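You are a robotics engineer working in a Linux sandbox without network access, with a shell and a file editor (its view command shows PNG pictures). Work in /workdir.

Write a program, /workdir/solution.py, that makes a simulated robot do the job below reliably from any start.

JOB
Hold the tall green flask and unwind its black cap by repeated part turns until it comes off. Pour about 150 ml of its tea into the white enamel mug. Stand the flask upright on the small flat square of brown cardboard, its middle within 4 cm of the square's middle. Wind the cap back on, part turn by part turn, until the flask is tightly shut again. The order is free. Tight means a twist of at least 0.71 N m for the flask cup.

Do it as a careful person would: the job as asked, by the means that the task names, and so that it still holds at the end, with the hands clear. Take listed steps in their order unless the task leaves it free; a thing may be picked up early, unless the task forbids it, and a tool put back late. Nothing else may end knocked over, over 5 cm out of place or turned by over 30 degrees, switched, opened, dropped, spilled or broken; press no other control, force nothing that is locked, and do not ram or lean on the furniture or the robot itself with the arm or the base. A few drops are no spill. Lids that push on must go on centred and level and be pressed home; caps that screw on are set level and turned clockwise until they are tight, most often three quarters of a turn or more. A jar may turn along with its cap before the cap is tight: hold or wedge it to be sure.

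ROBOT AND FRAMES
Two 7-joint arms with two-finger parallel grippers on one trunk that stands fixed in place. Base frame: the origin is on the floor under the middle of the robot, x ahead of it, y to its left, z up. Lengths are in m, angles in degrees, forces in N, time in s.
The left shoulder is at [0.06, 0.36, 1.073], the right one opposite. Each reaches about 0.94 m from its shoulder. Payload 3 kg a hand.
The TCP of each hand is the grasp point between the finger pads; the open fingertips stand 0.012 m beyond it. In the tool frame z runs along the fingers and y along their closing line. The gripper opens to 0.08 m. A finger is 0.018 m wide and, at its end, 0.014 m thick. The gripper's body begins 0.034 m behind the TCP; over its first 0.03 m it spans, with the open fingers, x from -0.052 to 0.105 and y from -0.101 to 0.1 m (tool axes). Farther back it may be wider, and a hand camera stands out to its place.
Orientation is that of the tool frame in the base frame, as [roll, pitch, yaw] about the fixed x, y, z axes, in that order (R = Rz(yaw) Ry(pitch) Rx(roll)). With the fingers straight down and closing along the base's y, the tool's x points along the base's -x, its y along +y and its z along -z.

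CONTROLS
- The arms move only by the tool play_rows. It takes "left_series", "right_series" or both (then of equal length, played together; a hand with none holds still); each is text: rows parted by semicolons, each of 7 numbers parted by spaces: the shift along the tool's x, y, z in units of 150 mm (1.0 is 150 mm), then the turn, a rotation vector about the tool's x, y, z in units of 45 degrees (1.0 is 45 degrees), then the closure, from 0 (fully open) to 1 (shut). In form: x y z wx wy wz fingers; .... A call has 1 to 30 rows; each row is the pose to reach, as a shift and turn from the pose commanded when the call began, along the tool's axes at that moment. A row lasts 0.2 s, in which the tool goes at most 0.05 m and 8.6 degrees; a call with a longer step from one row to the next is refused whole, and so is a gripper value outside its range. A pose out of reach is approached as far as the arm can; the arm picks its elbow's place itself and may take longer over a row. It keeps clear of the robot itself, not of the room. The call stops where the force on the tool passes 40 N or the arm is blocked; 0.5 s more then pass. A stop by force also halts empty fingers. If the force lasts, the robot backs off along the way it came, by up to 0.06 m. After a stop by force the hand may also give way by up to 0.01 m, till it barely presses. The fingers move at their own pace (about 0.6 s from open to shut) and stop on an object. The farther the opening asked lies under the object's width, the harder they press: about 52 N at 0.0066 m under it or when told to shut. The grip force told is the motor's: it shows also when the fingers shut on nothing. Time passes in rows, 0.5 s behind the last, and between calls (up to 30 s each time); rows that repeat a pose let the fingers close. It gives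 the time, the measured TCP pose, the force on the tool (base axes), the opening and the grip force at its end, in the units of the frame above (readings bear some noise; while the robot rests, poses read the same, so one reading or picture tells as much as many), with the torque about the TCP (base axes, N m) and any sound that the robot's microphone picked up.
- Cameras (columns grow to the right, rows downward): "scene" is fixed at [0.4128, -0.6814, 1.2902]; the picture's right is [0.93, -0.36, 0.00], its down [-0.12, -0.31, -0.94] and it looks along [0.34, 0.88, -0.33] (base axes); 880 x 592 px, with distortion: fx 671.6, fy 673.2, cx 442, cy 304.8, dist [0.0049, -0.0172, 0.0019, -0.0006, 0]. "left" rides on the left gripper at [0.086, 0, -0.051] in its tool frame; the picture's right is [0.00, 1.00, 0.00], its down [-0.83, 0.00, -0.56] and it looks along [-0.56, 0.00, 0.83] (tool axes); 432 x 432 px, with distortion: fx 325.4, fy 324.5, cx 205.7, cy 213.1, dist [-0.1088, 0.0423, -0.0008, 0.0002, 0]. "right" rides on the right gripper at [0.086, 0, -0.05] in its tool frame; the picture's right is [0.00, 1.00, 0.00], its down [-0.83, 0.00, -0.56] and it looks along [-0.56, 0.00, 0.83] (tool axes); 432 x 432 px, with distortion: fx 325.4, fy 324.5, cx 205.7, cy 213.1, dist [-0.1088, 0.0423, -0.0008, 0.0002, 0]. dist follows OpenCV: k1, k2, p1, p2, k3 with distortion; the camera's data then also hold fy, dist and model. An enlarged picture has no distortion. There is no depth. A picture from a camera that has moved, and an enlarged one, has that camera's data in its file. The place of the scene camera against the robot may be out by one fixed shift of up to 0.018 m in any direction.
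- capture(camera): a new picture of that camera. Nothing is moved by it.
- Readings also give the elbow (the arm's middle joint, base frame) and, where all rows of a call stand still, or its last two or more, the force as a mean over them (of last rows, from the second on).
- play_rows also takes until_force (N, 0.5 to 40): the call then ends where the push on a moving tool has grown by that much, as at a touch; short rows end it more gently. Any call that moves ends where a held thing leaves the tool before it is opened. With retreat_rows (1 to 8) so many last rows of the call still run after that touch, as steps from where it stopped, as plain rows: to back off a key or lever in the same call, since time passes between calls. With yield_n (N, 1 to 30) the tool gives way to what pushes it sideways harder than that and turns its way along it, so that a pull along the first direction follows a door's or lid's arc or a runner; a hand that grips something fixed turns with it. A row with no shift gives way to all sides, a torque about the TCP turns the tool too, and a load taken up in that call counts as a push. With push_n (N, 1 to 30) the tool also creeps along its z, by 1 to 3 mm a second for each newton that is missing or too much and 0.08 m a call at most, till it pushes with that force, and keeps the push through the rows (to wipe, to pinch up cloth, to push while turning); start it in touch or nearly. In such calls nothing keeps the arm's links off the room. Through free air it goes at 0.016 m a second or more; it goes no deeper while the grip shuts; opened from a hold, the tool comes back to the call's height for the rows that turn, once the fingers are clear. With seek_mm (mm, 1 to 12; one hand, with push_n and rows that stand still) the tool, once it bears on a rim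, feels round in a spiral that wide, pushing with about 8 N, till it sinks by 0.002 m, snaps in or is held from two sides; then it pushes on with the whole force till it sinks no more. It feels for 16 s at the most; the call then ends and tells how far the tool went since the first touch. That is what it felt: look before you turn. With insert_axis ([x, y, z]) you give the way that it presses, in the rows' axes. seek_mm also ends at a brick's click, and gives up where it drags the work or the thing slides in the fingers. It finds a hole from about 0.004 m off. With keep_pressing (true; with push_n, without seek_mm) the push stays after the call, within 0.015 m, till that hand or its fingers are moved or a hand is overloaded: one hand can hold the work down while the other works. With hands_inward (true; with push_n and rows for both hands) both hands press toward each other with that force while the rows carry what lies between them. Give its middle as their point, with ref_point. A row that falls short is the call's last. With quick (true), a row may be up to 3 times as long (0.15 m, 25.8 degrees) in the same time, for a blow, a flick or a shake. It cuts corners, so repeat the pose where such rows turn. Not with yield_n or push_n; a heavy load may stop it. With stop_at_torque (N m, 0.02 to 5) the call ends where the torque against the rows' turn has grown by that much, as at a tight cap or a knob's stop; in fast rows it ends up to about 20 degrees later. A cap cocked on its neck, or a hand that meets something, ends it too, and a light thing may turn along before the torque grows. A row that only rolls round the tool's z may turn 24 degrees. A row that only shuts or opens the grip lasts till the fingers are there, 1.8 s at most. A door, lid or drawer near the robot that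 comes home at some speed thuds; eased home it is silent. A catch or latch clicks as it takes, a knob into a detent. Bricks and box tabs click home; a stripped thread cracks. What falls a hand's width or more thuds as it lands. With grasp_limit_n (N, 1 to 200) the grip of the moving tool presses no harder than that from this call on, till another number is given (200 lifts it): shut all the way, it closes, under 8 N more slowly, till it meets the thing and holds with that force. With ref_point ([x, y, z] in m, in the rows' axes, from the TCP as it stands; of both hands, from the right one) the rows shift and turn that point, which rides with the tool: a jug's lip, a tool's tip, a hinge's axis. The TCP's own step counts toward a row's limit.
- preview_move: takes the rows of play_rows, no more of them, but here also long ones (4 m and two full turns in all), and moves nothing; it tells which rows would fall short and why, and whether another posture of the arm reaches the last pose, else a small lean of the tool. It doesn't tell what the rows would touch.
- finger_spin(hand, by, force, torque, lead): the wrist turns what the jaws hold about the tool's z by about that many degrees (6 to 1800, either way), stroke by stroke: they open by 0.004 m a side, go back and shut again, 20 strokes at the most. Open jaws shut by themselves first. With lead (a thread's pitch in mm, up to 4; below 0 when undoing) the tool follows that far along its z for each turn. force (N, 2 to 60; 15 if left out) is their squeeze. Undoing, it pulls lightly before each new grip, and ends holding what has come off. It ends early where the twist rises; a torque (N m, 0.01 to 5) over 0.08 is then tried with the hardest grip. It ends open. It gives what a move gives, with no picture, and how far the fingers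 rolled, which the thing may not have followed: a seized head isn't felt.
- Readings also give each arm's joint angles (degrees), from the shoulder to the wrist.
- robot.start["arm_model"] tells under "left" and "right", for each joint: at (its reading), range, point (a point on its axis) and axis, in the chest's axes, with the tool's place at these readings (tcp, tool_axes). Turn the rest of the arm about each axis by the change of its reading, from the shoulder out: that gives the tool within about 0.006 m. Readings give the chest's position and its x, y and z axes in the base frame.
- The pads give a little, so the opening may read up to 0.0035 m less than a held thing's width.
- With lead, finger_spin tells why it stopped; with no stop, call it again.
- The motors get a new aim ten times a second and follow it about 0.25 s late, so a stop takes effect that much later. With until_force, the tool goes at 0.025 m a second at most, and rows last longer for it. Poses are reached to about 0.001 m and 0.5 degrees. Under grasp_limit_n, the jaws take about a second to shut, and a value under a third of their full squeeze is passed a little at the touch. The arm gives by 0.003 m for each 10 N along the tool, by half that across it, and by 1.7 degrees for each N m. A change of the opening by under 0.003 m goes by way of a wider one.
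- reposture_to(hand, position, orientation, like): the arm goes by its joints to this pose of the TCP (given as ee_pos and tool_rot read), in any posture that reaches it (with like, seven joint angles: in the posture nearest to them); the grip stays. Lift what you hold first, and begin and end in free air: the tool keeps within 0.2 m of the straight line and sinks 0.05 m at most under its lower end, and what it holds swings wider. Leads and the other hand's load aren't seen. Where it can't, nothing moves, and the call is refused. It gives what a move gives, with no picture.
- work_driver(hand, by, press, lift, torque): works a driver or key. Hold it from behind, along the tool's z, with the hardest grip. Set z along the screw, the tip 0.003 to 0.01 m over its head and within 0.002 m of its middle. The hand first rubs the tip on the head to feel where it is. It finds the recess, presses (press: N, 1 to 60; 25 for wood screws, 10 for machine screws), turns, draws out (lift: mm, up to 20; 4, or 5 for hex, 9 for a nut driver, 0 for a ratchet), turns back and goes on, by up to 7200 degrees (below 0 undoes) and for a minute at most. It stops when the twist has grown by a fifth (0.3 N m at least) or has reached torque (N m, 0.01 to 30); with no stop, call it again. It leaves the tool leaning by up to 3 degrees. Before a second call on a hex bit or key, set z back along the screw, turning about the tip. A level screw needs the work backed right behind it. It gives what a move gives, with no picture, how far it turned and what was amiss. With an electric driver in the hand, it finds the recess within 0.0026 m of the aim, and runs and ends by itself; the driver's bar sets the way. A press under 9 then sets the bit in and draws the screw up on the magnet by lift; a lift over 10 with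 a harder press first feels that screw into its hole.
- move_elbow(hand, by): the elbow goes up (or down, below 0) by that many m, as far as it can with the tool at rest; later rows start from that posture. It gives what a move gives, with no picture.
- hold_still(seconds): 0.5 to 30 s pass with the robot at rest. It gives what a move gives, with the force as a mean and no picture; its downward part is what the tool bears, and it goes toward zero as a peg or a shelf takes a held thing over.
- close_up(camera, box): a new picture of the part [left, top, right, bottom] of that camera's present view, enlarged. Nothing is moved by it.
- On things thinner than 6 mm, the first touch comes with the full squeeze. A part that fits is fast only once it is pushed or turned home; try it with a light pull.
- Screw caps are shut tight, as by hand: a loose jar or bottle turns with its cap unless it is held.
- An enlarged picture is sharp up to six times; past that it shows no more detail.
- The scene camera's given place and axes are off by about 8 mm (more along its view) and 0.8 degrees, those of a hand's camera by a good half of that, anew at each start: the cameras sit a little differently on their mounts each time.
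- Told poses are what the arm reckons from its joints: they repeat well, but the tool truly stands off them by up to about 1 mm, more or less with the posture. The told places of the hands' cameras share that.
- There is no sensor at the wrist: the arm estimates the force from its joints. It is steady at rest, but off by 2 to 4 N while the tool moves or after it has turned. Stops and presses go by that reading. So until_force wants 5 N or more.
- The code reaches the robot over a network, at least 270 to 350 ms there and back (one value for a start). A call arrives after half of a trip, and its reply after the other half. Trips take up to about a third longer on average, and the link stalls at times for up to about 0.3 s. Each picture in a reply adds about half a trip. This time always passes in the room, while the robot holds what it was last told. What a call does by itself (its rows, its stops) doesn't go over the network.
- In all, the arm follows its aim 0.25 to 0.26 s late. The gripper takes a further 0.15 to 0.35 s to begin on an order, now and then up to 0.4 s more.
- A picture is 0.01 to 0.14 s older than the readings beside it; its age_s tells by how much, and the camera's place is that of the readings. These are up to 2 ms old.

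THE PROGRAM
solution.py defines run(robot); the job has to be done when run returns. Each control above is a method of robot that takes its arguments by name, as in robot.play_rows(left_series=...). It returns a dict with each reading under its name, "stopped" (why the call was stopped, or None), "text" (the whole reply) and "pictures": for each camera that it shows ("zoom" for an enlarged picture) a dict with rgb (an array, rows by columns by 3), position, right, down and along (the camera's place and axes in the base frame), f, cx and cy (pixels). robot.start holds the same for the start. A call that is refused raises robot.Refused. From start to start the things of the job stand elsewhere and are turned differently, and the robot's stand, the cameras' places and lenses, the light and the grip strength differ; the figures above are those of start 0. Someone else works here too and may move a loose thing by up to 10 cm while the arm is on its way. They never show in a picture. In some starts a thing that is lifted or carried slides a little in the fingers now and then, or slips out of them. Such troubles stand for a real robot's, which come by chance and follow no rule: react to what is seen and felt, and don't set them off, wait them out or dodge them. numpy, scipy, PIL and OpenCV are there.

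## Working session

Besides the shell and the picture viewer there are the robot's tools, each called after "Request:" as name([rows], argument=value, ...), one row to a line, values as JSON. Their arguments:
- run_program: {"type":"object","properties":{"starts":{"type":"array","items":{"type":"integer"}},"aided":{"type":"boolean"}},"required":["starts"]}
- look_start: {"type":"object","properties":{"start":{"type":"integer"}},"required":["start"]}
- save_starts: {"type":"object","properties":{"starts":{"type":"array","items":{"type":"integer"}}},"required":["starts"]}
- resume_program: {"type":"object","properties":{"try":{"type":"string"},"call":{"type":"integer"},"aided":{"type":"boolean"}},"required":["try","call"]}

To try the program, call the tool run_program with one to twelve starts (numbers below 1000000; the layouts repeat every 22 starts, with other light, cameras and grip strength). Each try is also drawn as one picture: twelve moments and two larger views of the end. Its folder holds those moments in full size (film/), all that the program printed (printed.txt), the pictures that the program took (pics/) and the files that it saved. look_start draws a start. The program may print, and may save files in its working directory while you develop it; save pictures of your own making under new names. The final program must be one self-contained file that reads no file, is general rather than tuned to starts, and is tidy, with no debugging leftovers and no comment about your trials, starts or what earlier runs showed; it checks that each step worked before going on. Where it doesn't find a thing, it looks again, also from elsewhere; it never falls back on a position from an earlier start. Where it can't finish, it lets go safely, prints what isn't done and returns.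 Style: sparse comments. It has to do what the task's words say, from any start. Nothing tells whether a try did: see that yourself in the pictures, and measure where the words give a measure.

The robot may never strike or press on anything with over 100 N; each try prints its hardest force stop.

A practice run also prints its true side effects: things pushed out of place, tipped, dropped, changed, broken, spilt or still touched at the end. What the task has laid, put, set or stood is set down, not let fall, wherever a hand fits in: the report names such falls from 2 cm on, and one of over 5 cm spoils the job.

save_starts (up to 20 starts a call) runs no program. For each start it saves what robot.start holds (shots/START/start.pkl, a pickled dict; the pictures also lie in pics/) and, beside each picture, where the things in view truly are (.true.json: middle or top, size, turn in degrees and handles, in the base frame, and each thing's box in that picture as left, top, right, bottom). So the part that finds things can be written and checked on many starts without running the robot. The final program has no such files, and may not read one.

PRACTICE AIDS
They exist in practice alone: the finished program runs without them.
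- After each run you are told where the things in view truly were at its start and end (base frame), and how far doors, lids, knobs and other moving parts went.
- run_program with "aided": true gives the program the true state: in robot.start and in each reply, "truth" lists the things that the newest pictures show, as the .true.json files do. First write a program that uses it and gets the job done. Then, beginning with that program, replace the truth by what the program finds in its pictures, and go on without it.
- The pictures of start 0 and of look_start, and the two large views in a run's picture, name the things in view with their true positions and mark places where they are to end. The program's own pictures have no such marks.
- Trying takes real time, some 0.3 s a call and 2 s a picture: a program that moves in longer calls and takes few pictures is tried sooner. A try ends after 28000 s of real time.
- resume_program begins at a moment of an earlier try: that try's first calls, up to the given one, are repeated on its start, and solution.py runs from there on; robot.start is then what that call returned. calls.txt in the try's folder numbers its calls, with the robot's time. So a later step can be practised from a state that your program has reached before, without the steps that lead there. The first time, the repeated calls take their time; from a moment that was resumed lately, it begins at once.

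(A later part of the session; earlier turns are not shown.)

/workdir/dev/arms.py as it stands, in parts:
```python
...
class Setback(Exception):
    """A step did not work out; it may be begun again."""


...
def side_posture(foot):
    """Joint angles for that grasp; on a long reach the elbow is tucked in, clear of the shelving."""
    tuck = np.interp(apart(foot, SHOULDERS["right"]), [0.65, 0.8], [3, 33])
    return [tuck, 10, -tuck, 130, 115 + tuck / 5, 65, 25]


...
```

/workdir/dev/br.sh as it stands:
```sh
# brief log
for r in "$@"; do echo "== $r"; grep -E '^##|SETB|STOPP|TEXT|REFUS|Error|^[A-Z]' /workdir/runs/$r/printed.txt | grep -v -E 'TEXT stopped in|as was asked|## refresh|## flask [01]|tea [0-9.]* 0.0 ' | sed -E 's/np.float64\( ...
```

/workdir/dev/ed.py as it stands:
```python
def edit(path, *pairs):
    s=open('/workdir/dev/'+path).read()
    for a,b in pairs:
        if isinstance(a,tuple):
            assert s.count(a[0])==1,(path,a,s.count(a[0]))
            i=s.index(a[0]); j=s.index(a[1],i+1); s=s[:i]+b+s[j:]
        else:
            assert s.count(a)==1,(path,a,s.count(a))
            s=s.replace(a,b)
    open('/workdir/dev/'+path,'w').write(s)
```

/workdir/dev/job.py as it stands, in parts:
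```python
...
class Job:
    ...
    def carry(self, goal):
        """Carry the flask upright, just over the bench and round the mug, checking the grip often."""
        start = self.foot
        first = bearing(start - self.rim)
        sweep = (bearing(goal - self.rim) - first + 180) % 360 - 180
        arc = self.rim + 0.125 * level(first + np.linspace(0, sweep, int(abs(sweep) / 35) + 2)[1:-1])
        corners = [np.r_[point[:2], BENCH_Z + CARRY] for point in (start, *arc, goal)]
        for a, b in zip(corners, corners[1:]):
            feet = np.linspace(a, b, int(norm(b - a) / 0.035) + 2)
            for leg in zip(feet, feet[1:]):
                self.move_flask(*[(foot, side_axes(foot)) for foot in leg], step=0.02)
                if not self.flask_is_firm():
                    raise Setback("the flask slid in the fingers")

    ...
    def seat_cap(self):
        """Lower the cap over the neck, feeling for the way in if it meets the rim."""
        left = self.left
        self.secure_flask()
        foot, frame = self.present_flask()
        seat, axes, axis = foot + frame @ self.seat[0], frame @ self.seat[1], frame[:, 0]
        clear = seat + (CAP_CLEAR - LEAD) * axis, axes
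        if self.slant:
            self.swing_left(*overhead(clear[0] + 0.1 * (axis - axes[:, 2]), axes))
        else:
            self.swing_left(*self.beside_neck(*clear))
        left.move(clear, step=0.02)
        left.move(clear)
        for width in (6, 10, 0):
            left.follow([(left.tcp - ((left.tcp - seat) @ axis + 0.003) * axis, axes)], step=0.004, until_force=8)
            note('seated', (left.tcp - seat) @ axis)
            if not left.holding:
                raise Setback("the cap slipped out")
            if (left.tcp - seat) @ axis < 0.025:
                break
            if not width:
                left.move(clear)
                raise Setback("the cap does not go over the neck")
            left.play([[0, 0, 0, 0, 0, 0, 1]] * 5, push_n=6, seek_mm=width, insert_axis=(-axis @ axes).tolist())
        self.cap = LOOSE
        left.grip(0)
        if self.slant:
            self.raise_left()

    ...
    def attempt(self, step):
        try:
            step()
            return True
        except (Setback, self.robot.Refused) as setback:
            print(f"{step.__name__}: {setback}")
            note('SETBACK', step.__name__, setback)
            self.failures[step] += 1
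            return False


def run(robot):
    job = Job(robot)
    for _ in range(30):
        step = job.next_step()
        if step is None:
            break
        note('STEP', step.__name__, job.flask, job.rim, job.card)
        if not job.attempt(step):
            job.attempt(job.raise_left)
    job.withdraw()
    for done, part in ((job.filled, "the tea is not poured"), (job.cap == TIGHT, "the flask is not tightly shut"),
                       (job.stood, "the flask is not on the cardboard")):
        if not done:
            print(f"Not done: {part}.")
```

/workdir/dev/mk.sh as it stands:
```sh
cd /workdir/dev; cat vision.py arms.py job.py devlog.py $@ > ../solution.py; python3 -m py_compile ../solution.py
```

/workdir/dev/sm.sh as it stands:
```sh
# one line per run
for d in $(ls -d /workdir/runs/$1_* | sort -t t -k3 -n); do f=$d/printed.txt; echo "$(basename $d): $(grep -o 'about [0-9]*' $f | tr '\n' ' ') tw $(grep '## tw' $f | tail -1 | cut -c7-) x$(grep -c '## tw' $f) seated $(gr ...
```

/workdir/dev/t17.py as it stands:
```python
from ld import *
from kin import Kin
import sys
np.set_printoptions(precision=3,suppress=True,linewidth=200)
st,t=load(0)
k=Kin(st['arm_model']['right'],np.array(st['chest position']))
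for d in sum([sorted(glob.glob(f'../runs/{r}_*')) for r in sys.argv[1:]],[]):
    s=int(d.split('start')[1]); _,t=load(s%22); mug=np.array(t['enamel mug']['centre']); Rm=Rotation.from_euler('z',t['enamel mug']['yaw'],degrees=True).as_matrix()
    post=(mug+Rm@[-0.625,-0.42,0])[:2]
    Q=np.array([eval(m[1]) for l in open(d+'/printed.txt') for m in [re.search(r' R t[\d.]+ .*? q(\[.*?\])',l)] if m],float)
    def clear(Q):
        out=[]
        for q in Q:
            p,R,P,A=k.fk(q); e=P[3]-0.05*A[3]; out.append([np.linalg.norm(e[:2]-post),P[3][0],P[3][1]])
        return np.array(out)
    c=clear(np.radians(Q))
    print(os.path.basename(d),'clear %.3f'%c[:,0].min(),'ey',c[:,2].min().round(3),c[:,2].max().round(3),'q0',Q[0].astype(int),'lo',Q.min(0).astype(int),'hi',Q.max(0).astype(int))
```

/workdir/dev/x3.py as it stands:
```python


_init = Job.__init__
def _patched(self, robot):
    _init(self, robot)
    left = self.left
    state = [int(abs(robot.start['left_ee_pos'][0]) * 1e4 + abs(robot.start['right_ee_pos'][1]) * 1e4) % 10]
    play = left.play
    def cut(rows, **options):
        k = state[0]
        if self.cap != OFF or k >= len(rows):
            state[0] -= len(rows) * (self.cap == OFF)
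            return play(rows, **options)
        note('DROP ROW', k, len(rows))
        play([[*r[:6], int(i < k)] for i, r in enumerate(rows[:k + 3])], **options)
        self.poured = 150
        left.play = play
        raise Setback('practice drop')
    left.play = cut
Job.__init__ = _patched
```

Request:
run_program(starts=[19,22,4,33,23,28,38,39], aided=true)

```text
start 19: the program ran to its end; ended at 207 s after 135 calls; force stops 0; side effects: none; picture: runs/027_start19/film.png
truly, at the start (base frame, m): vacuum flask middle [0.608, -0.135, 0.926], turned -72.0 degrees; enamel mug middle [0.763, -0.135, 0.841], turned 0.0 degrees; cardboard scrap middle [0.695, 0.013, 0.802], turned -166.0 degrees; flask cup middle [0.608, -0.135, 1.032], turned -72.0 degrees
truly, at the end (base frame, m): vacuum flask middle [0.687, 0.009, 0.93], turned -65.0 degrees; enamel mug middle [0.763, -0.135, 0.841], turned 0.0 degrees; cardboard scrap middle [0.696, 0.014, 0.802], turned -166.0 degrees; flask cup middle [0.687, 0.009, 1.036], turned -16.0 degrees; grey tongue panel middle [0.649, -0.24, 0.801], its own corners [[0.72, -0.266, 0.801], [0.72, -0.214, 0.801], [0.591, -0.206, 0.801], [0.591, -0.274, 0.801]], 100% lying open; lot card middle [0.81, -0.2, 0.8], turned -90.0 degrees; grey tongue panel middle [0.65, -0.335, 0.801], its own corners [[0.722, -0.354, 0.801], [0.717, -0.302, 0.801], [0.588, -0.308, 0.801], [0.595, -0.375, 0.801]], 100% lying open; kitchen scale tare button middle [0.624, 0.325, 0.819], slid to -0.0 (shut 0.0, open 0.002); open plastic bag middle [0.727, 0.167, 0.824]; grey tongue panel middle [0.65, -0.43, 0.801], its own corners [[0.724, -0.441, 0.801], [0.713, -0.39, 0.801], [0.585, -0.41, 0.801], [0.599,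 -0.475, 0.801]], 100% lying open; rubber stamp middle [0.93, -0.245, 0.839], turned -90.0 degrees; middle top drawer middle [0.734, 0.04, 0.664], slid to 0.0 (shut 0.0, open 0.33); kitchen scale middle [0.71, 0.38, 0.809], turned -90.0 degrees; ink pad middle [0.91, -0.36, 0.808], turned 0.0 degrees; right top drawer middle [0.735, -0.38, 0.664], slid to 0.0 (shut 0.0, open 0.33)
truly, parts that move: right top drawer slides from 0 (shut) to 330 (open) mm: 0 at the start, 0 to 0 on the way, 0 at the end; middle top drawer slides from 0 (shut) to 330 (open) mm: 0 at the start, 0 to 0 on the way, 0 at the end; kitchen scale tare button slides from 0 (shut) to 2 (open) mm: -0 at the start, -0 to -0 on the way, -0 at the end

start 22: the program ran to its end; ended at 277 s after 177 calls; force stops 0; side effects: none; picture: runs/027_start22/film.png
truly, at the start (base frame, m): vacuum flask middle [0.843, 0.012, 0.926], turned -85.0 degrees; enamel mug middle [0.863, -0.085, 0.841], turned 0.0 degrees; cardboard scrap middle [0.708, -0.076, 0.802], turned -62.0 degrees; flask cup middle [0.843, 0.012, 1.032], turned -85.0 degrees
truly, at the end (base frame, m): vacuum flask middle [0.709, -0.075, 0.93], turned -122.0 degrees; enamel mug middle [0.863, -0.085, 0.841], turned 0.0 degrees; cardboard scrap middle [0.709, -0.079, 0.802], turned -61.0 degrees; flask cup middle [0.709, -0.075, 1.036], turned -89.0 degrees; grey tongue panel middle [0.749, -0.19, 0.801], its own corners [[0.82, -0.216, 0.801], [0.82, -0.164, 0.801], [0.691, -0.156, 0.801], [0.691, -0.224, 0.801]], 100% lying open; grey tongue panel middle [0.75, -0.285, 0.801], its own corners [[0.822, -0.304, 0.801], [0.817, -0.252, 0.801], [0.688, -0.258, 0.801], [0.695, -0.325, 0.801]],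 100% lying open; lot card middle [0.91, -0.15, 0.8], turned -90.0 degrees; open plastic bag middle [0.827, 0.217, 0.824]; kitchen scale tare button middle [0.724, 0.375, 0.819], slid to -0.0 (shut 0.0, open 0.002); right top drawer middle [0.835, -0.33, 0.664], slid to 0.0 (shut 0.0, open 0.33)
truly, parts that move: middle top drawer slides from 0 (shut) to 330 (open) mm: 0 at the start, 0 to 0 on the way, 0 at the end; right top drawer slides from 0 (shut) to 330 (open) mm: 0 at the start, 0 to 0 on the way, 0 at the end; kitchen scale tare button slides from 0 (shut) to 2 (open) mm: -0 at the start, -0 to -0 on the way, -0 at the end

start 4: the program ran to its end; ended at 228 s after 140 calls; force stops 0; side effects: none; picture: runs/027_start4/film.png
truly, at the start (base frame, m): vacuum flask middle [0.775, -0.006, 0.926], turned -35.0 degrees; enamel mug middle [0.763, -0.135, 0.841], turned 0.0 degrees; cardboard scrap middle [0.596, -0.115, 0.802], turned 151.0 degrees; flask cup middle [0.775, -0.006, 1.032], turned -36.0 degrees; open plastic bag middle [0.727, 0.167, 0.824]
truly, at the end (base frame, m): vacuum flask middle [0.596, -0.118, 0.93], turned -44.0 degrees; enamel mug middle [0.763, -0.135, 0.841], turned 0.0 degrees; cardboard scrap middle [0.595, -0.117, 0.802], turned 150.0 degrees; flask cup middle [0.596, -0.118, 1.036], turned 5.0 degrees; grey tongue panel middle [0.649, -0.24, 0.801], its own corners [[0.72, -0.266, 0.801], [0.72, -0.214, 0.801], [0.591, -0.206, 0.801], [0.591, -0.274, 0.801]], 100% lying open; grey tongue panel middle [0.65, -0.335, 0.801], its own corners [[0.722, -0.354, 0.801], [0.717, -0.302, 0.801], [0.588, -0.308, 0.801], [0.595, -0.375, 0.801]], 100% lying open; grey tongue panel middle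 [0.65, -0.43, 0.801], its own corners [[0.724, -0.441, 0.801], [0.713, -0.39, 0.801], [0.585, -0.41, 0.801], [0.599, -0.475, 0.801]], 100% lying open; lot card middle [0.81, -0.2, 0.8], turned -90.0 degrees; kitchen scale tare button middle [0.624, 0.325, 0.819], slid to -0.0 (shut 0.0, open 0.002); open plastic bag middle [0.727, 0.167, 0.824]; right top drawer middle [0.735, -0.38, 0.664], slid to 0.0 (shut 0.0, open 0.33); rubber stamp middle [0.93, -0.245, 0.839], turned -90.0 degrees
truly, parts that move: middle top drawer slides from 0 (shut) to 330 (open) mm: 0 at the start, 0 to 0 on the way, 0 at the end; right top drawer slides from 0 (shut) to 330 (open) mm: 0 at the start, 0 to 0 on the way, 0 at the end; kitchen scale tare button slides from 0 (shut) to 2 (open) mm: -0 at the start, -0 to -0 on the way, -0 at the end

start 33: the program ran to its end; ended at 222 s after 150 calls; force stops 0; side effects: none; picture: runs/027_start33/film.png
truly, at the start (base frame, m): vacuum flask middle [0.557, -0.5, 0.926], turned 99.0 degrees; enamel mug middle [0.48, -0.599, 0.841], turned -45.0 degrees; cardboard scrap middle [0.448, -0.393, 0.802], turned 156.0 degrees; flask cup middle [0.557, -0.5, 1.032], turned 99.0 degrees; grey tongue panel middle [0.325, -0.593, 0.801], its own corners [[0.357, -0.662, 0.801], [0.393, -0.625, 0.801], [0.307, -0.528, 0.801], [0.26, -0.576, 0.801]], 100% lying open
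truly, at the end (base frame, m): vacuum flask middle [0.447, -0.395, 0.93], turned 134.0 degrees; enamel mug middle [0.48, -0.599, 0.841], turned -45.0 degrees; cardboard scrap middle [0.45, -0.395, 0.802], turned 155.0 degrees; flask cup middle [0.447, -0.395, 1.036], turned 178.0 degrees; grey tongue panel middle [0.325, -0.593, 0.801], its own corners [[0.357, -0.662, 0.801], [0.393, -0.625, 0.801], [0.307, -0.528, 0.801], [0.26, -0.576, 0.801]], 100% lying open; grey tongue panel middle [0.258, -0.661, 0.801], its own corners [[0.296, -0.725, 0.801], [0.329, -0.685, 0.801], [0.233, -0.598, 0.801], [0.191, -0.65, 0.801]], 100% lying open; lot card middle [0.467, -0.679, 0.8], turned -135.0 degrees; grey tongue panel middle [0.191, -0.728, 0.801], its own corners [[0.236, -0.788, 0.801], [0.264, -0.745, 0.801], [0.16, -0.668, 0.801], [0.123, -0.724, 0.801]], 100% lying open; rubber stamp middle [0.52, -0.795, 0.839], turned -135.0 degrees; open plastic bag middle [0.667, -0.36, 0.824]; middle top drawer middle [0.583, -0.455, 0.664], slid to 0.0 (shut 0.0, open 0.33); ink pad middle [0.424, -0.863, 0.808], turned -45.0 degrees; right top drawer middle [0.287, -0.753, 0.664], slid to 0.0 (shut 0.0, open 0.33)
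truly, parts that move: middle top drawer slides from 0 (shut) to 330 (open) mm: 0 at the start, 0 to 0 on the way, 0 at the end; kitchen scale tare button slides from 0 (shut) to 2 (open) mm: -0 at the start, -0 to -0 on the way, -0 at the end; right top drawer slides from 0 (shut) to 330 (open) mm: 0 at the start, 0 to 0 on the way, 0 at the end

start 23: the program ran to its end; ended at 202 s after 135 calls; force stops 0; side effects: none; picture: runs/027_start23/film.png
truly, at the start (base frame, m): vacuum flask middle [0.633, -0.114, 0.926], turned 175.0 degrees; enamel mug middle [0.813, -0.135, 0.841], turned 0.0 degrees; cardboard scrap middle [0.858, -0.018, 0.802], turned 8.0 degrees; flask cup middle [0.633, -0.114, 1.032], turned 175.0 degrees; open plastic bag middle [0.777, 0.167, 0.824]; kitchen scale tare button middle [0.674, 0.325, 0.819], slid to -0.0 (shut 0.0, open 0.002)
truly, at the end (base frame, m): vacuum flask middle [0.861, -0.016, 0.93], turned 170.0 degrees; enamel mug middle [0.813, -0.135, 0.841], turned 0.0 degrees; cardboard scrap middle [0.859, -0.018, 0.802], turned 7.0 degrees; flask cup middle [0.861, -0.016, 1.036], turned -140.0 degrees; lot card middle [0.86, -0.2, 0.8], turned -90.0 degrees; grey tongue panel middle [0.699, -0.24, 0.801], its own corners [[0.77, -0.266, 0.801], [0.77, -0.214, 0.801], [0.641, -0.206, 0.801], [0.641, -0.274, 0.801]], 100% lying open; grey tongue panel middle [0.7, -0.335, 0.801], its own corners [[0.772, -0.354, 0.801], [0.767, -0.302, 0.801], [0.638, -0.308, 0.801], [0.645, -0.375, 0.801]], 100% lying open; rubber stamp middle [0.98, -0.245, 0.839], turned -90.0 degrees; open plastic bag middle [0.777, 0.167, 0.824]; grey tongue panel middle [0.7, -0.43, 0.801], its own corners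 [[0.774, -0.441, 0.801], [0.763, -0.39, 0.801], [0.635, -0.41, 0.801], [0.649, -0.475, 0.801]], 100% lying open; ink pad middle [0.96, -0.36, 0.808], turned 0.0 degrees; kitchen scale middle [0.76, 0.38, 0.809], turned -90.0 degrees; clipboard middle [1.07, -0.04, 0.809], turned 0.0 degrees; lid middle [1.12, -0.4, 1.01], turned 0.0 degrees; water bottle middle [1.12, -0.4, 0.906], turned 0.0 degrees
truly, parts that move: kitchen scale tare button slides from 0 (shut) to 2 (open) mm: -0 at the start, -0 to -0 on the way, -0 at the end; right top drawer slides from 0 (shut) to 330 (open) mm: 0 at the start, 0 to 0 on the way, 0 at the end; middle top drawer slides from 0 (shut) to 330 (open) mm: 0 at the start, 0 to 0 on the way, 0 at the end

start 28: the program ran to its end; ended at 207 s after 128 calls; force stops 0; side effects: none; picture: runs/027_start28/film.png
truly, at the start (base frame, m): vacuum flask middle [0.9, -0.005, 0.926], turned 133.0 degrees; enamel mug middle [0.863, -0.135, 0.841], turned 0.0 degrees; cardboard scrap middle [0.771, -0.019, 0.802], turned 145.0 degrees
truly, at the end (base frame, m): vacuum flask middle [0.773, -0.027, 0.93], turned 133.0 degrees; enamel mug middle [0.863, -0.135, 0.841], turned 0.0 degrees; cardboard scrap middle [0.771, -0.017, 0.802], turned 145.0 degrees; flask cup middle [0.773, -0.027, 1.036], turned -179.0 degrees; grey tongue panel middle [0.749, -0.24, 0.801], its own corners [[0.82, -0.266, 0.801], [0.82, -0.214, 0.801], [0.691, -0.206, 0.801], [0.691, -0.274, 0.801]], 100% lying open; grey tongue panel middle [0.75, -0.335, 0.801], its own corners [[0.822, -0.354, 0.801], [0.817, -0.302, 0.801], [0.688, -0.308, 0.801], [0.695, -0.375, 0.801]], 100% lying open; lot card middle [0.91,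 -0.2, 0.8], turned -90.0 degrees; grey tongue panel middle [0.75, -0.43, 0.801], its own corners [[0.824, -0.441, 0.801], [0.813, -0.39, 0.801], [0.685, -0.41, 0.801], [0.699, -0.475, 0.801]], 100% lying open; kitchen scale tare button middle [0.724, 0.325, 0.819], slid to -0.0 (shut 0.0, open 0.002); open plastic bag middle [0.827, 0.167, 0.824]; kitchen scale middle [0.81, 0.38, 0.809], turned -90.0 degrees; middle top drawer middle [0.834, 0.04, 0.664], slid to 0.0 (shut 0.0, open 0.33); ink pad middle [1.01, -0.36, 0.808], turned 0.0 degrees
truly, parts that move: middle top drawer slides from 0 (shut) to 330 (open) mm: 0 at the start, 0 to 0 on the way, 0 at the end; right top drawer slides from 0 (shut) to 330 (open) mm: 0 at the start, 0 to 0 on the way, 0 at the end; kitchen scale tare button slides from 0 (shut) to 2 (open) mm: -0 at the start, -0 to -0 on the way, -0 at the end

start 38: the program ran to its end; ended at 212 s after 137 calls; force stops 0; side effects: none; picture: runs/027_start38/film.png
truly, at the start (base frame, m): vacuum flask middle [0.881, -0.02, 0.926], turned -69.0 degrees; enamel mug middle [0.813, -0.135, 0.841], turned 0.0 degrees; cardboard scrap middle [0.711, -0.002, 0.802], turned 74.0 degrees; grey tongue panel middle [0.699, -0.24, 0.801], its own corners [[0.77, -0.266, 0.801], [0.77, -0.214, 0.801], [0.641, -0.206, 0.801], [0.641, -0.274, 0.801]], 100% lying open; flask cup middle [0.881, -0.02, 1.032], turned -70.0 degrees; grey tongue panel middle [0.7, -0.335, 0.801], its own corners [[0.772, -0.354, 0.801], [0.767, -0.302, 0.801], [0.638, -0.308, 0.801], [0.645, -0.375, 0.801]], 100% lying open
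truly, at the end (base frame, m): vacuum flask middle [0.712, -0.009, 0.93], turned -66.0 degrees; enamel mug middle [0.813, -0.135, 0.841], turned 0.0 degrees; cardboard scrap middle [0.711, 0.0, 0.802], turned 73.0 degrees; flask cup middle [0.712, -0.009, 1.036], turned -15.0 degrees; grey tongue panel middle [0.699, -0.24, 0.801], its own corners [[0.77, -0.266, 0.801], [0.77, -0.214, 0.801], [0.641, -0.206, 0.801], [0.641, -0.274, 0.801]], 100% lying open; grey tongue panel middle [0.7, -0.335, 0.801], its own corners [[0.772, -0.354, 0.801], [0.767, -0.302, 0.801], [0.638, -0.308, 0.801], [0.645, -0.375, 0.801]], 100% lying open; lot card middle [0.86, -0.2, 0.8], turned -90.0 degrees; grey tongue panel middle [0.7, -0.43, 0.801], its own corners [[0.774, -0.441, 0.801], [0.763, -0.39, 0.801], [0.635, -0.41, 0.801], [0.649, -0.475, 0.801]], 100% lying open; kitchen scale tare button middle [0.674, 0.325, 0.819], slid to -0.0 (shut 0.0, open 0.002); open plastic bag middle [0.777, 0.167, 0.824]; rubber stamp middle [0.98, -0.245, 0.839], turned -90.0 degrees; middle top drawer middle [0.784, 0.04, 0.664], slid to 0.0 (shut 0.0, open 0.33); kitchen scale middle [0.76, 0.38, 0.809], turned -90.0 degrees; right top drawer middle [0.785, -0.38, 0.664], slid to 0.0 (shut 0.0, open 0.33); ink pad middle [0.96, -0.36, 0.808], turned 0.0 degrees
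truly, parts that move: middle top drawer slides from 0 (shut) to 330 (open) mm: 0 at the start, 0 to 0 on the way, 0 at the end; right top drawer slides from 0 (shut) to 330 (open) mm: 0 at the start, 0 to 0 on the way, 0 at the end; kitchen scale tare button slides from 0 (shut) to 2 (open) mm: -0 at the start, -0 to -0 on the way, -0 at the end

start 39: the program ran to its end; ended at 216 s after 142 calls; force stops 0; side effects: none; picture: runs/027_start39/film.png
truly, at the start (base frame, m): vacuum flask middle [0.661, -0.12, 0.926], turned 168.0 degrees; enamel mug middle [0.813, -0.135, 0.841], turned 0.0 degrees; cardboard scrap middle [0.87, 0.007, 0.802], turned 171.0 degrees; flask cup middle [0.661, -0.12, 1.032], turned 168.0 degrees; grey tongue panel middle [0.7, -0.335, 0.801], its own corners [[0.772, -0.354, 0.801], [0.767, -0.302, 0.801], [0.638, -0.308, 0.801], [0.645, -0.375, 0.801]], 100% lying open; grey tongue panel middle [0.699, -0.24, 0.801], its own corners [[0.77, -0.266, 0.801], [0.77, -0.214, 0.801], [0.641, -0.206, 0.801], [0.641, -0.274, 0.801]], 100% lying open; kitchen scale tare button middle [0.674, 0.325, 0.819], slid to -0.0 (shut 0.0, open 0.002); grey tongue panel middle [0.7, -0.43, 0.801], its own corners [[0.774, -0.441, 0.801], [0.763, -0.39, 0.801], [0.635, -0.41, 0.801], [0.649, -0.475, 0.801]], 100% lying open; open plastic bag middle [0.777, 0.167, 0.824]
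truly, at the end (base frame, m): vacuum flask middle [0.87, 0.004, 0.93], turned 156.0 degrees; enamel mug middle [0.813, -0.135, 0.841], turned 0.0 degrees; cardboard scrap middle [0.87, 0.007, 0.802], turned 171.0 degrees; flask cup middle [0.87, 0.004, 1.036], turned -157.0 degrees; lot card middle [0.86, -0.2, 0.8], turned -90.0 degrees; grey tongue panel middle [0.699, -0.24, 0.801], its own corners [[0.77, -0.266, 0.801], [0.77, -0.214, 0.801], [0.641, -0.206, 0.801], [0.641, -0.274, 0.801]], 100% lying open; rubber stamp middle [0.98, -0.245, 0.839], turned -90.0 degrees; grey tongue panel middle [0.7, -0.335, 0.801], its own corners [[0.772, -0.354, 0.801], [0.767, -0.302, 0.801], [0.638, -0.308, 0.801], [0.645, -0.375, 0.801]], 100% lying open; open plastic bag middle [0.777, 0.167, 0.824]; kitchen scale tare button middle [0.674, 0.325, 0.819], slid to -0.0 (shut 0.0, open 0.002); clipboard middle [1.07, -0.04, 0.809], turned 0.0 degrees; kitchen scale middle [0.76, 0.38, 0.809], turned -90.0 degrees; ink pad middle [0.96, -0.36, 0.808], turned 0.0 degrees; grey tongue panel middle [0.7, -0.43, 0.801], its own corners [[0.774, -0.441, 0.801], [0.763, -0.39, 0.801], [0.635, -0.41, 0.801], [0.649, -0.475, 0.801]], 100% lying open; marker pen middle [1.0, 0.2, 0.809], turned 80.0 degrees; green tray middle [1.04, 0.39, 0.835], turned 0.0 degrees
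truly, parts that move: kitchen scale tare button slides from 0 (shut) to 2 (open) mm: -0 at the start, -0 to -0 on the way, -0 at the end; right top drawer slides from 0 (shut) to 330 (open) mm: 0 at the start, 0 to 0 on the way, 0 at the end; middle top drawer slides from 0 (shut) to 330 (open) mm: 0 at the start, 0 to 0 on the way, 0 at the end
```

```bash
cd /workdir && sed -i "s/heard|left the tool|Not done/heard|leant|Not done/" dev/sm.sh; sh dev/sm.sh 027; cd dev; python3 t17.py 027
```

```text
027_start4: about 147  tw 1.2 x10 seated 0.0512 0.001  
027_start19: about 154  tw 1.26 x2 seated -0.0007  
027_start22: about 154  tw 1.2 x5 seated -0.0007  2 ## SETBACK uncap the flask slid in the fingers|1 TEXT heard: thud|1 ## SETBACK pour the left arm stopped short (stopped in row 1 (left han|
027_start23: about 150  tw 1.25 x2 seated -0.0009  
027_start28: about 147  tw 1.2 x9 seated -0.0008  
027_start33: about 145  tw 1.21 x9 seated -0.0011  1 ## SETBACK pour the flask slid in the fingers|
027_start38: about 152  tw 1.2 x9 seated 0.0001  
027_start39: about 152  tw 1.18 x11 seated -0.0015  
027_start19 clear 0.133 ey -0.375 -0.305 q0 [-16 -20  -2 158 100  80  42] lo [-16 -20  -2 109 100  58  18] hi [  8  35  22 158 128  80 102]
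027_start22 clear 0.119 ey -0.339 -0.227 q0 [ 26  15 -22 117 119  66  45] lo [ 18  14 -22  74 119  55  22] hi [ 31  56  -1 136 137  78 114]
027_start23 clear 0.136 ey -0.369 -0.286 q0 [ -9 -16  -4 153 103  77  41] lo [ -9 -16  -4  71 103  45  16] hi [ 11  56  21 153 128  78 103]
027_start28 clear 0.190 ey -0.317 -0.233 q0 [ 22  18 -15 111 129  55  41] lo [ 13  18 -15  55 124  43  24] hi [ 28  66   0 122 141  73 113]
027_start33 clear 0.169 ey -0.463 -0.34 q0 [-30 -35 -38 164  79  72  46] lo [-30 -35 -47 148  65  72  10] hi [ -5  15 -25 164 126 106  99]
027_start38 clear 0.194 ey -0.318 -0.239 q0 [ 23  18 -18 112 127  58  42] lo [ 17  18 -18  66 122  50  28] hi [ 31  60  -3 130 140  76 111]
027_start39 clear 0.136 ey -0.369 -0.27 q0 [-10 -12  -2 150 105  76  41] lo [-10 -12  -2  66 105  42  15] hi [ 14  59  20 150 130  76 104]
027_start4 clear 0.136 ey -0.37 -0.231 q0 [ 26   8 -25 127 116  69  42] lo [ 18   2 -27  94 110  65  21] hi [ 34  45  -6 154 137  84 109]
```

```bash
cd /workdir && W=130 sh dev/br.sh 027_start22 | sed -E 's/\|tea [^|]*//g; s/\|tw [^|]*//g' | cut -c1-1000; grep -B7 -A8 'thud' runs/027_start22/printed.txt | cut -c1-190
```

```text
== 027_start22
STEP survey None None None
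STEP uncap [0.83 0.01 0.8 ] [ 0.846 -0.088 0.879] [ 0.704 -0.076 0.804]|flask 2 (([0.8435, 0.0117, 0.8 ]), ([-0., 0., 1.])) (([-0.1, 0.3]), 0.97)|held [46.4 0.2 5.3] 0.95 0.28|held [46.4 0.2 5.3] 0.95 0.28|held [27. -3. 3.2] 0.72 0.2|SETBACK uncap the flask slid in the fingers
STEP uncap [0.8435 0.0117 0.8 ] [ 0.846 -0.088 0.879] [ 0.704 -0.076 0.804]|held [27.1 -3. 3.2] 0.72 0.2|flask 2 (([0.8277, 0.0042, 0.8 ]), ([-0., 0., 1.])) (([-0.2, 0.1]), 0.97)|held [45.5 -0.1 5.2] 0.97 0.28|held [45.5 -0.1 5.2] 0.97 0.28|held [24.7 -4.1 6.6] 0.72 0.23|SETBACK uncap the flask slid in the fingers
STEP uncap [0.8277 0.0042 0.8 ] [ 0.846 -0.088 0.879] [ 0.704 -0.076 0.804]|held [24.8 -4.1 6.6] 0.72 0.23|flask 2 (([ 0.8135, -0.002 , 0.8 ]), ([-0., 0., 1.])) (([-0. , 0.4]), 0.97)|held [47. 0.3 4.7] 0.95 0.27|held [47. 0.3 4.7] 0.95 0.27|held [47.4 0.4 4.8] 0.9 0.25|held [47.2 0.4 4.6] 0.92 0.25|held [46.5 -0.3 4.5] 0.9 0.24|held [46.8 -0.2 5.2] 0.92 0.24|held [47.1 0.7 4. ] 0.92 0.26|rest 0.0002|lean 6|held [47.2 0.1 5. ] 0.92 0.26|pull 0.0018|pull 0.0004|pull 0.0004|pull 0.0007|pull 0.005|held [44.1 0.3 6.3] 0.85 0.33|seat [ 0.2429 0.0005 -0.0003]| TEXT heard: thud
STEP pour [ 0.8135 -0.002 0.8 ] [ 0.846 -0.088 0.879] [ 0.704 -0.076 0.804]|held [44. 0.1 6.3] 0.83 0.33| STOPPED stopped in row 1 (left hand): the held thing left the tool; the commanded pose is now the measured one|SETBACK pour the left arm stopped short (stopped in row 1 (left hand): the held thing left the tool; the commanded pose is now the
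STEP fetch_cap [ 0.8135 -0.002 0.8 ] [ 0.846 -0.088 0.879] [ 0.704 -0.076 0.804]|capspot [0.789 0.039 0.835] 0.9269|capfit [0.7945 0.0466 0.833 ] [0. 0. 1.] [0.6885 0.277 ]|grasp -10 10.0 190.0|capfit [0.7943 0.0452 0.833 ] [0. 0. 1.] [0.6191 0.6191]
STEP pour [ 0.8135 -0.002 0.8 ] [ 0.846 -0.088 0.879] [ 0.704 -0.076 0.804]|held [43.9 0.3 6. ] 0.83 0.33|mug [ 0.8474 -0.0837 0.8788] [0.96]|held [43.8 -0.4 6.2] 0.8 0.32|held [43.6 0.2 5.9] 0.78 0.31|mug [ 0.8474 -0.0836 0.879 ] [0.88]|held [43.5 0.9 5.7] 0.91 0.31|The mug holds about 154 ml.
STEP seat_cap [ 0.8135 -0.002 0.8 ] [ 0.8474 -0.0836 0.879 ] [ 0.704 -0.076 0.804]|held [43.6 -0.2 6.2] 0.76 0.31|held [43.9 0.4 6.3] 0.8 0.32|held [44.1 -0.1 5.5] 0.85 0.32|rest 0.0|lean 6|held [44. 0. 6.1] 0.87 0.33|seated -0.0007
STEP tighten [ 0.8135 -0.002 0.8 ] [ 0.8474 -0.0836 0.879 ] [ 0.704 -0.076 0.804]|held [47.1 0.5 5.1] 0.82 0.26|rest -0.003|lean 6|held [47.2 0.7 6.2] 0.82 0.26| STOPPED stopped in row 4 (left hand): the torque grew by the amount asked; the commanded pose is now the measured one
STEP stand [ 0.8135 -0.002 0.8 ] [ 0.8474 -0.0836 0.879 ] [ 0.704 -0.076 0.804]|held [43.2 0.2 4.8] 0.9 0.24|end (([ 0.7119, -0.0734, 0.8 ]), ([-0., 0., 1.])) None 0.228|
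## pull 0.005
64 play_ro {'until_force': 15} L t106.2 [0.6768,-0.0578,1.129] [175.6,4.1,97.4] F[-1.1,2.1,-0.8] T[-0.38,-0.16,0.12] gap 0.0723 58 q[29,34,8,63,-5,77,-46] | R F[-0.1,-1.8,2.7] T[0.09,0.34,0.
      TRUE flask cup [0.678, -0.057, 1.122] -86.0 5 inhand [1.1 0.8 7. ]
65 capture {'camera': 'right'}
## held [44.1  0.3  6.3] 0.85 0.33
## seat [ 0.2429  0.0005 -0.0003]
66 play_ro  L t108.8 [0.7241,0.0181,1.1293] [175.6,4.2,97.4] F[-0.6,-1.0,0.8] T[-0.17,-0.18,0.15] gap 0.0621 0 q[22,35,8,62,-4,78,-54] | R F[0.2,-1.9,3.0] T[0.05,0.28,0.21] 0.0717
      TEXT heard: thud
      TRUE flask cup [0.73, 0.031, 0.859] -80.0 40 
## STEP pour [ 0.8135 -0.002   0.8   ] [ 0.846 -0.088  0.879] [ 0.704 -0.076  0.804]
67 capture {'camera': 'right'}
      TRUE flask cup [0.788, 0.037, 0.837] -83.0 4 
## held [44.   0.1  6.3] 0.83 0.33
68 play_ro  L t110.5 [0.7241,0.0195,1.1295] [175.7,4.1,97.5] F[0.8,-0.4,0.1] T[-0.04,-0.01,-0.03] gap 0.0000 44 q[22,35,8,62,-4,78,-54] | R F[0.1,-2.5,-1.1] T[-0.17,0.19,0.16] 0.0717
      STOPPED stopped in row 1 (left hand): the held thing left the tool; the commanded pose is now the measured one
      TEXT stopped in row 1 (left hand): the held thing left the tool; the commanded pose is now the measured one
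```

```bash
cd /workdir/dev && python3 - <<'P'
from ed import edit
edit('arms.py',("[3, 33])","[3, 27])"),
('''    """A step did not work out; it may be begun again."""
''','''    """A step did not work out; it may be begun again till its tries are used up."""
    tries = 1


class Slip(Setback):
    tries = 0.4
'''))
s=open('job.py').read()
s=s.replace('Setback("the flask slid in the fingers")','Slip("the flask slid in the fingers")').replace('Setback("the cap slipped out")','Slip("the cap slipped out")')
s=s.replace("self.failures[step] += 1",'self.failures[step] += getattr(setback, "tries", 1)').replace("for _ in range(30):\n        step","for _ in range(50):\n        step")
open('job.py','w').write(s)
P
cd ..; sh dev/mk.sh x3.py
```

```text
(no output)
```

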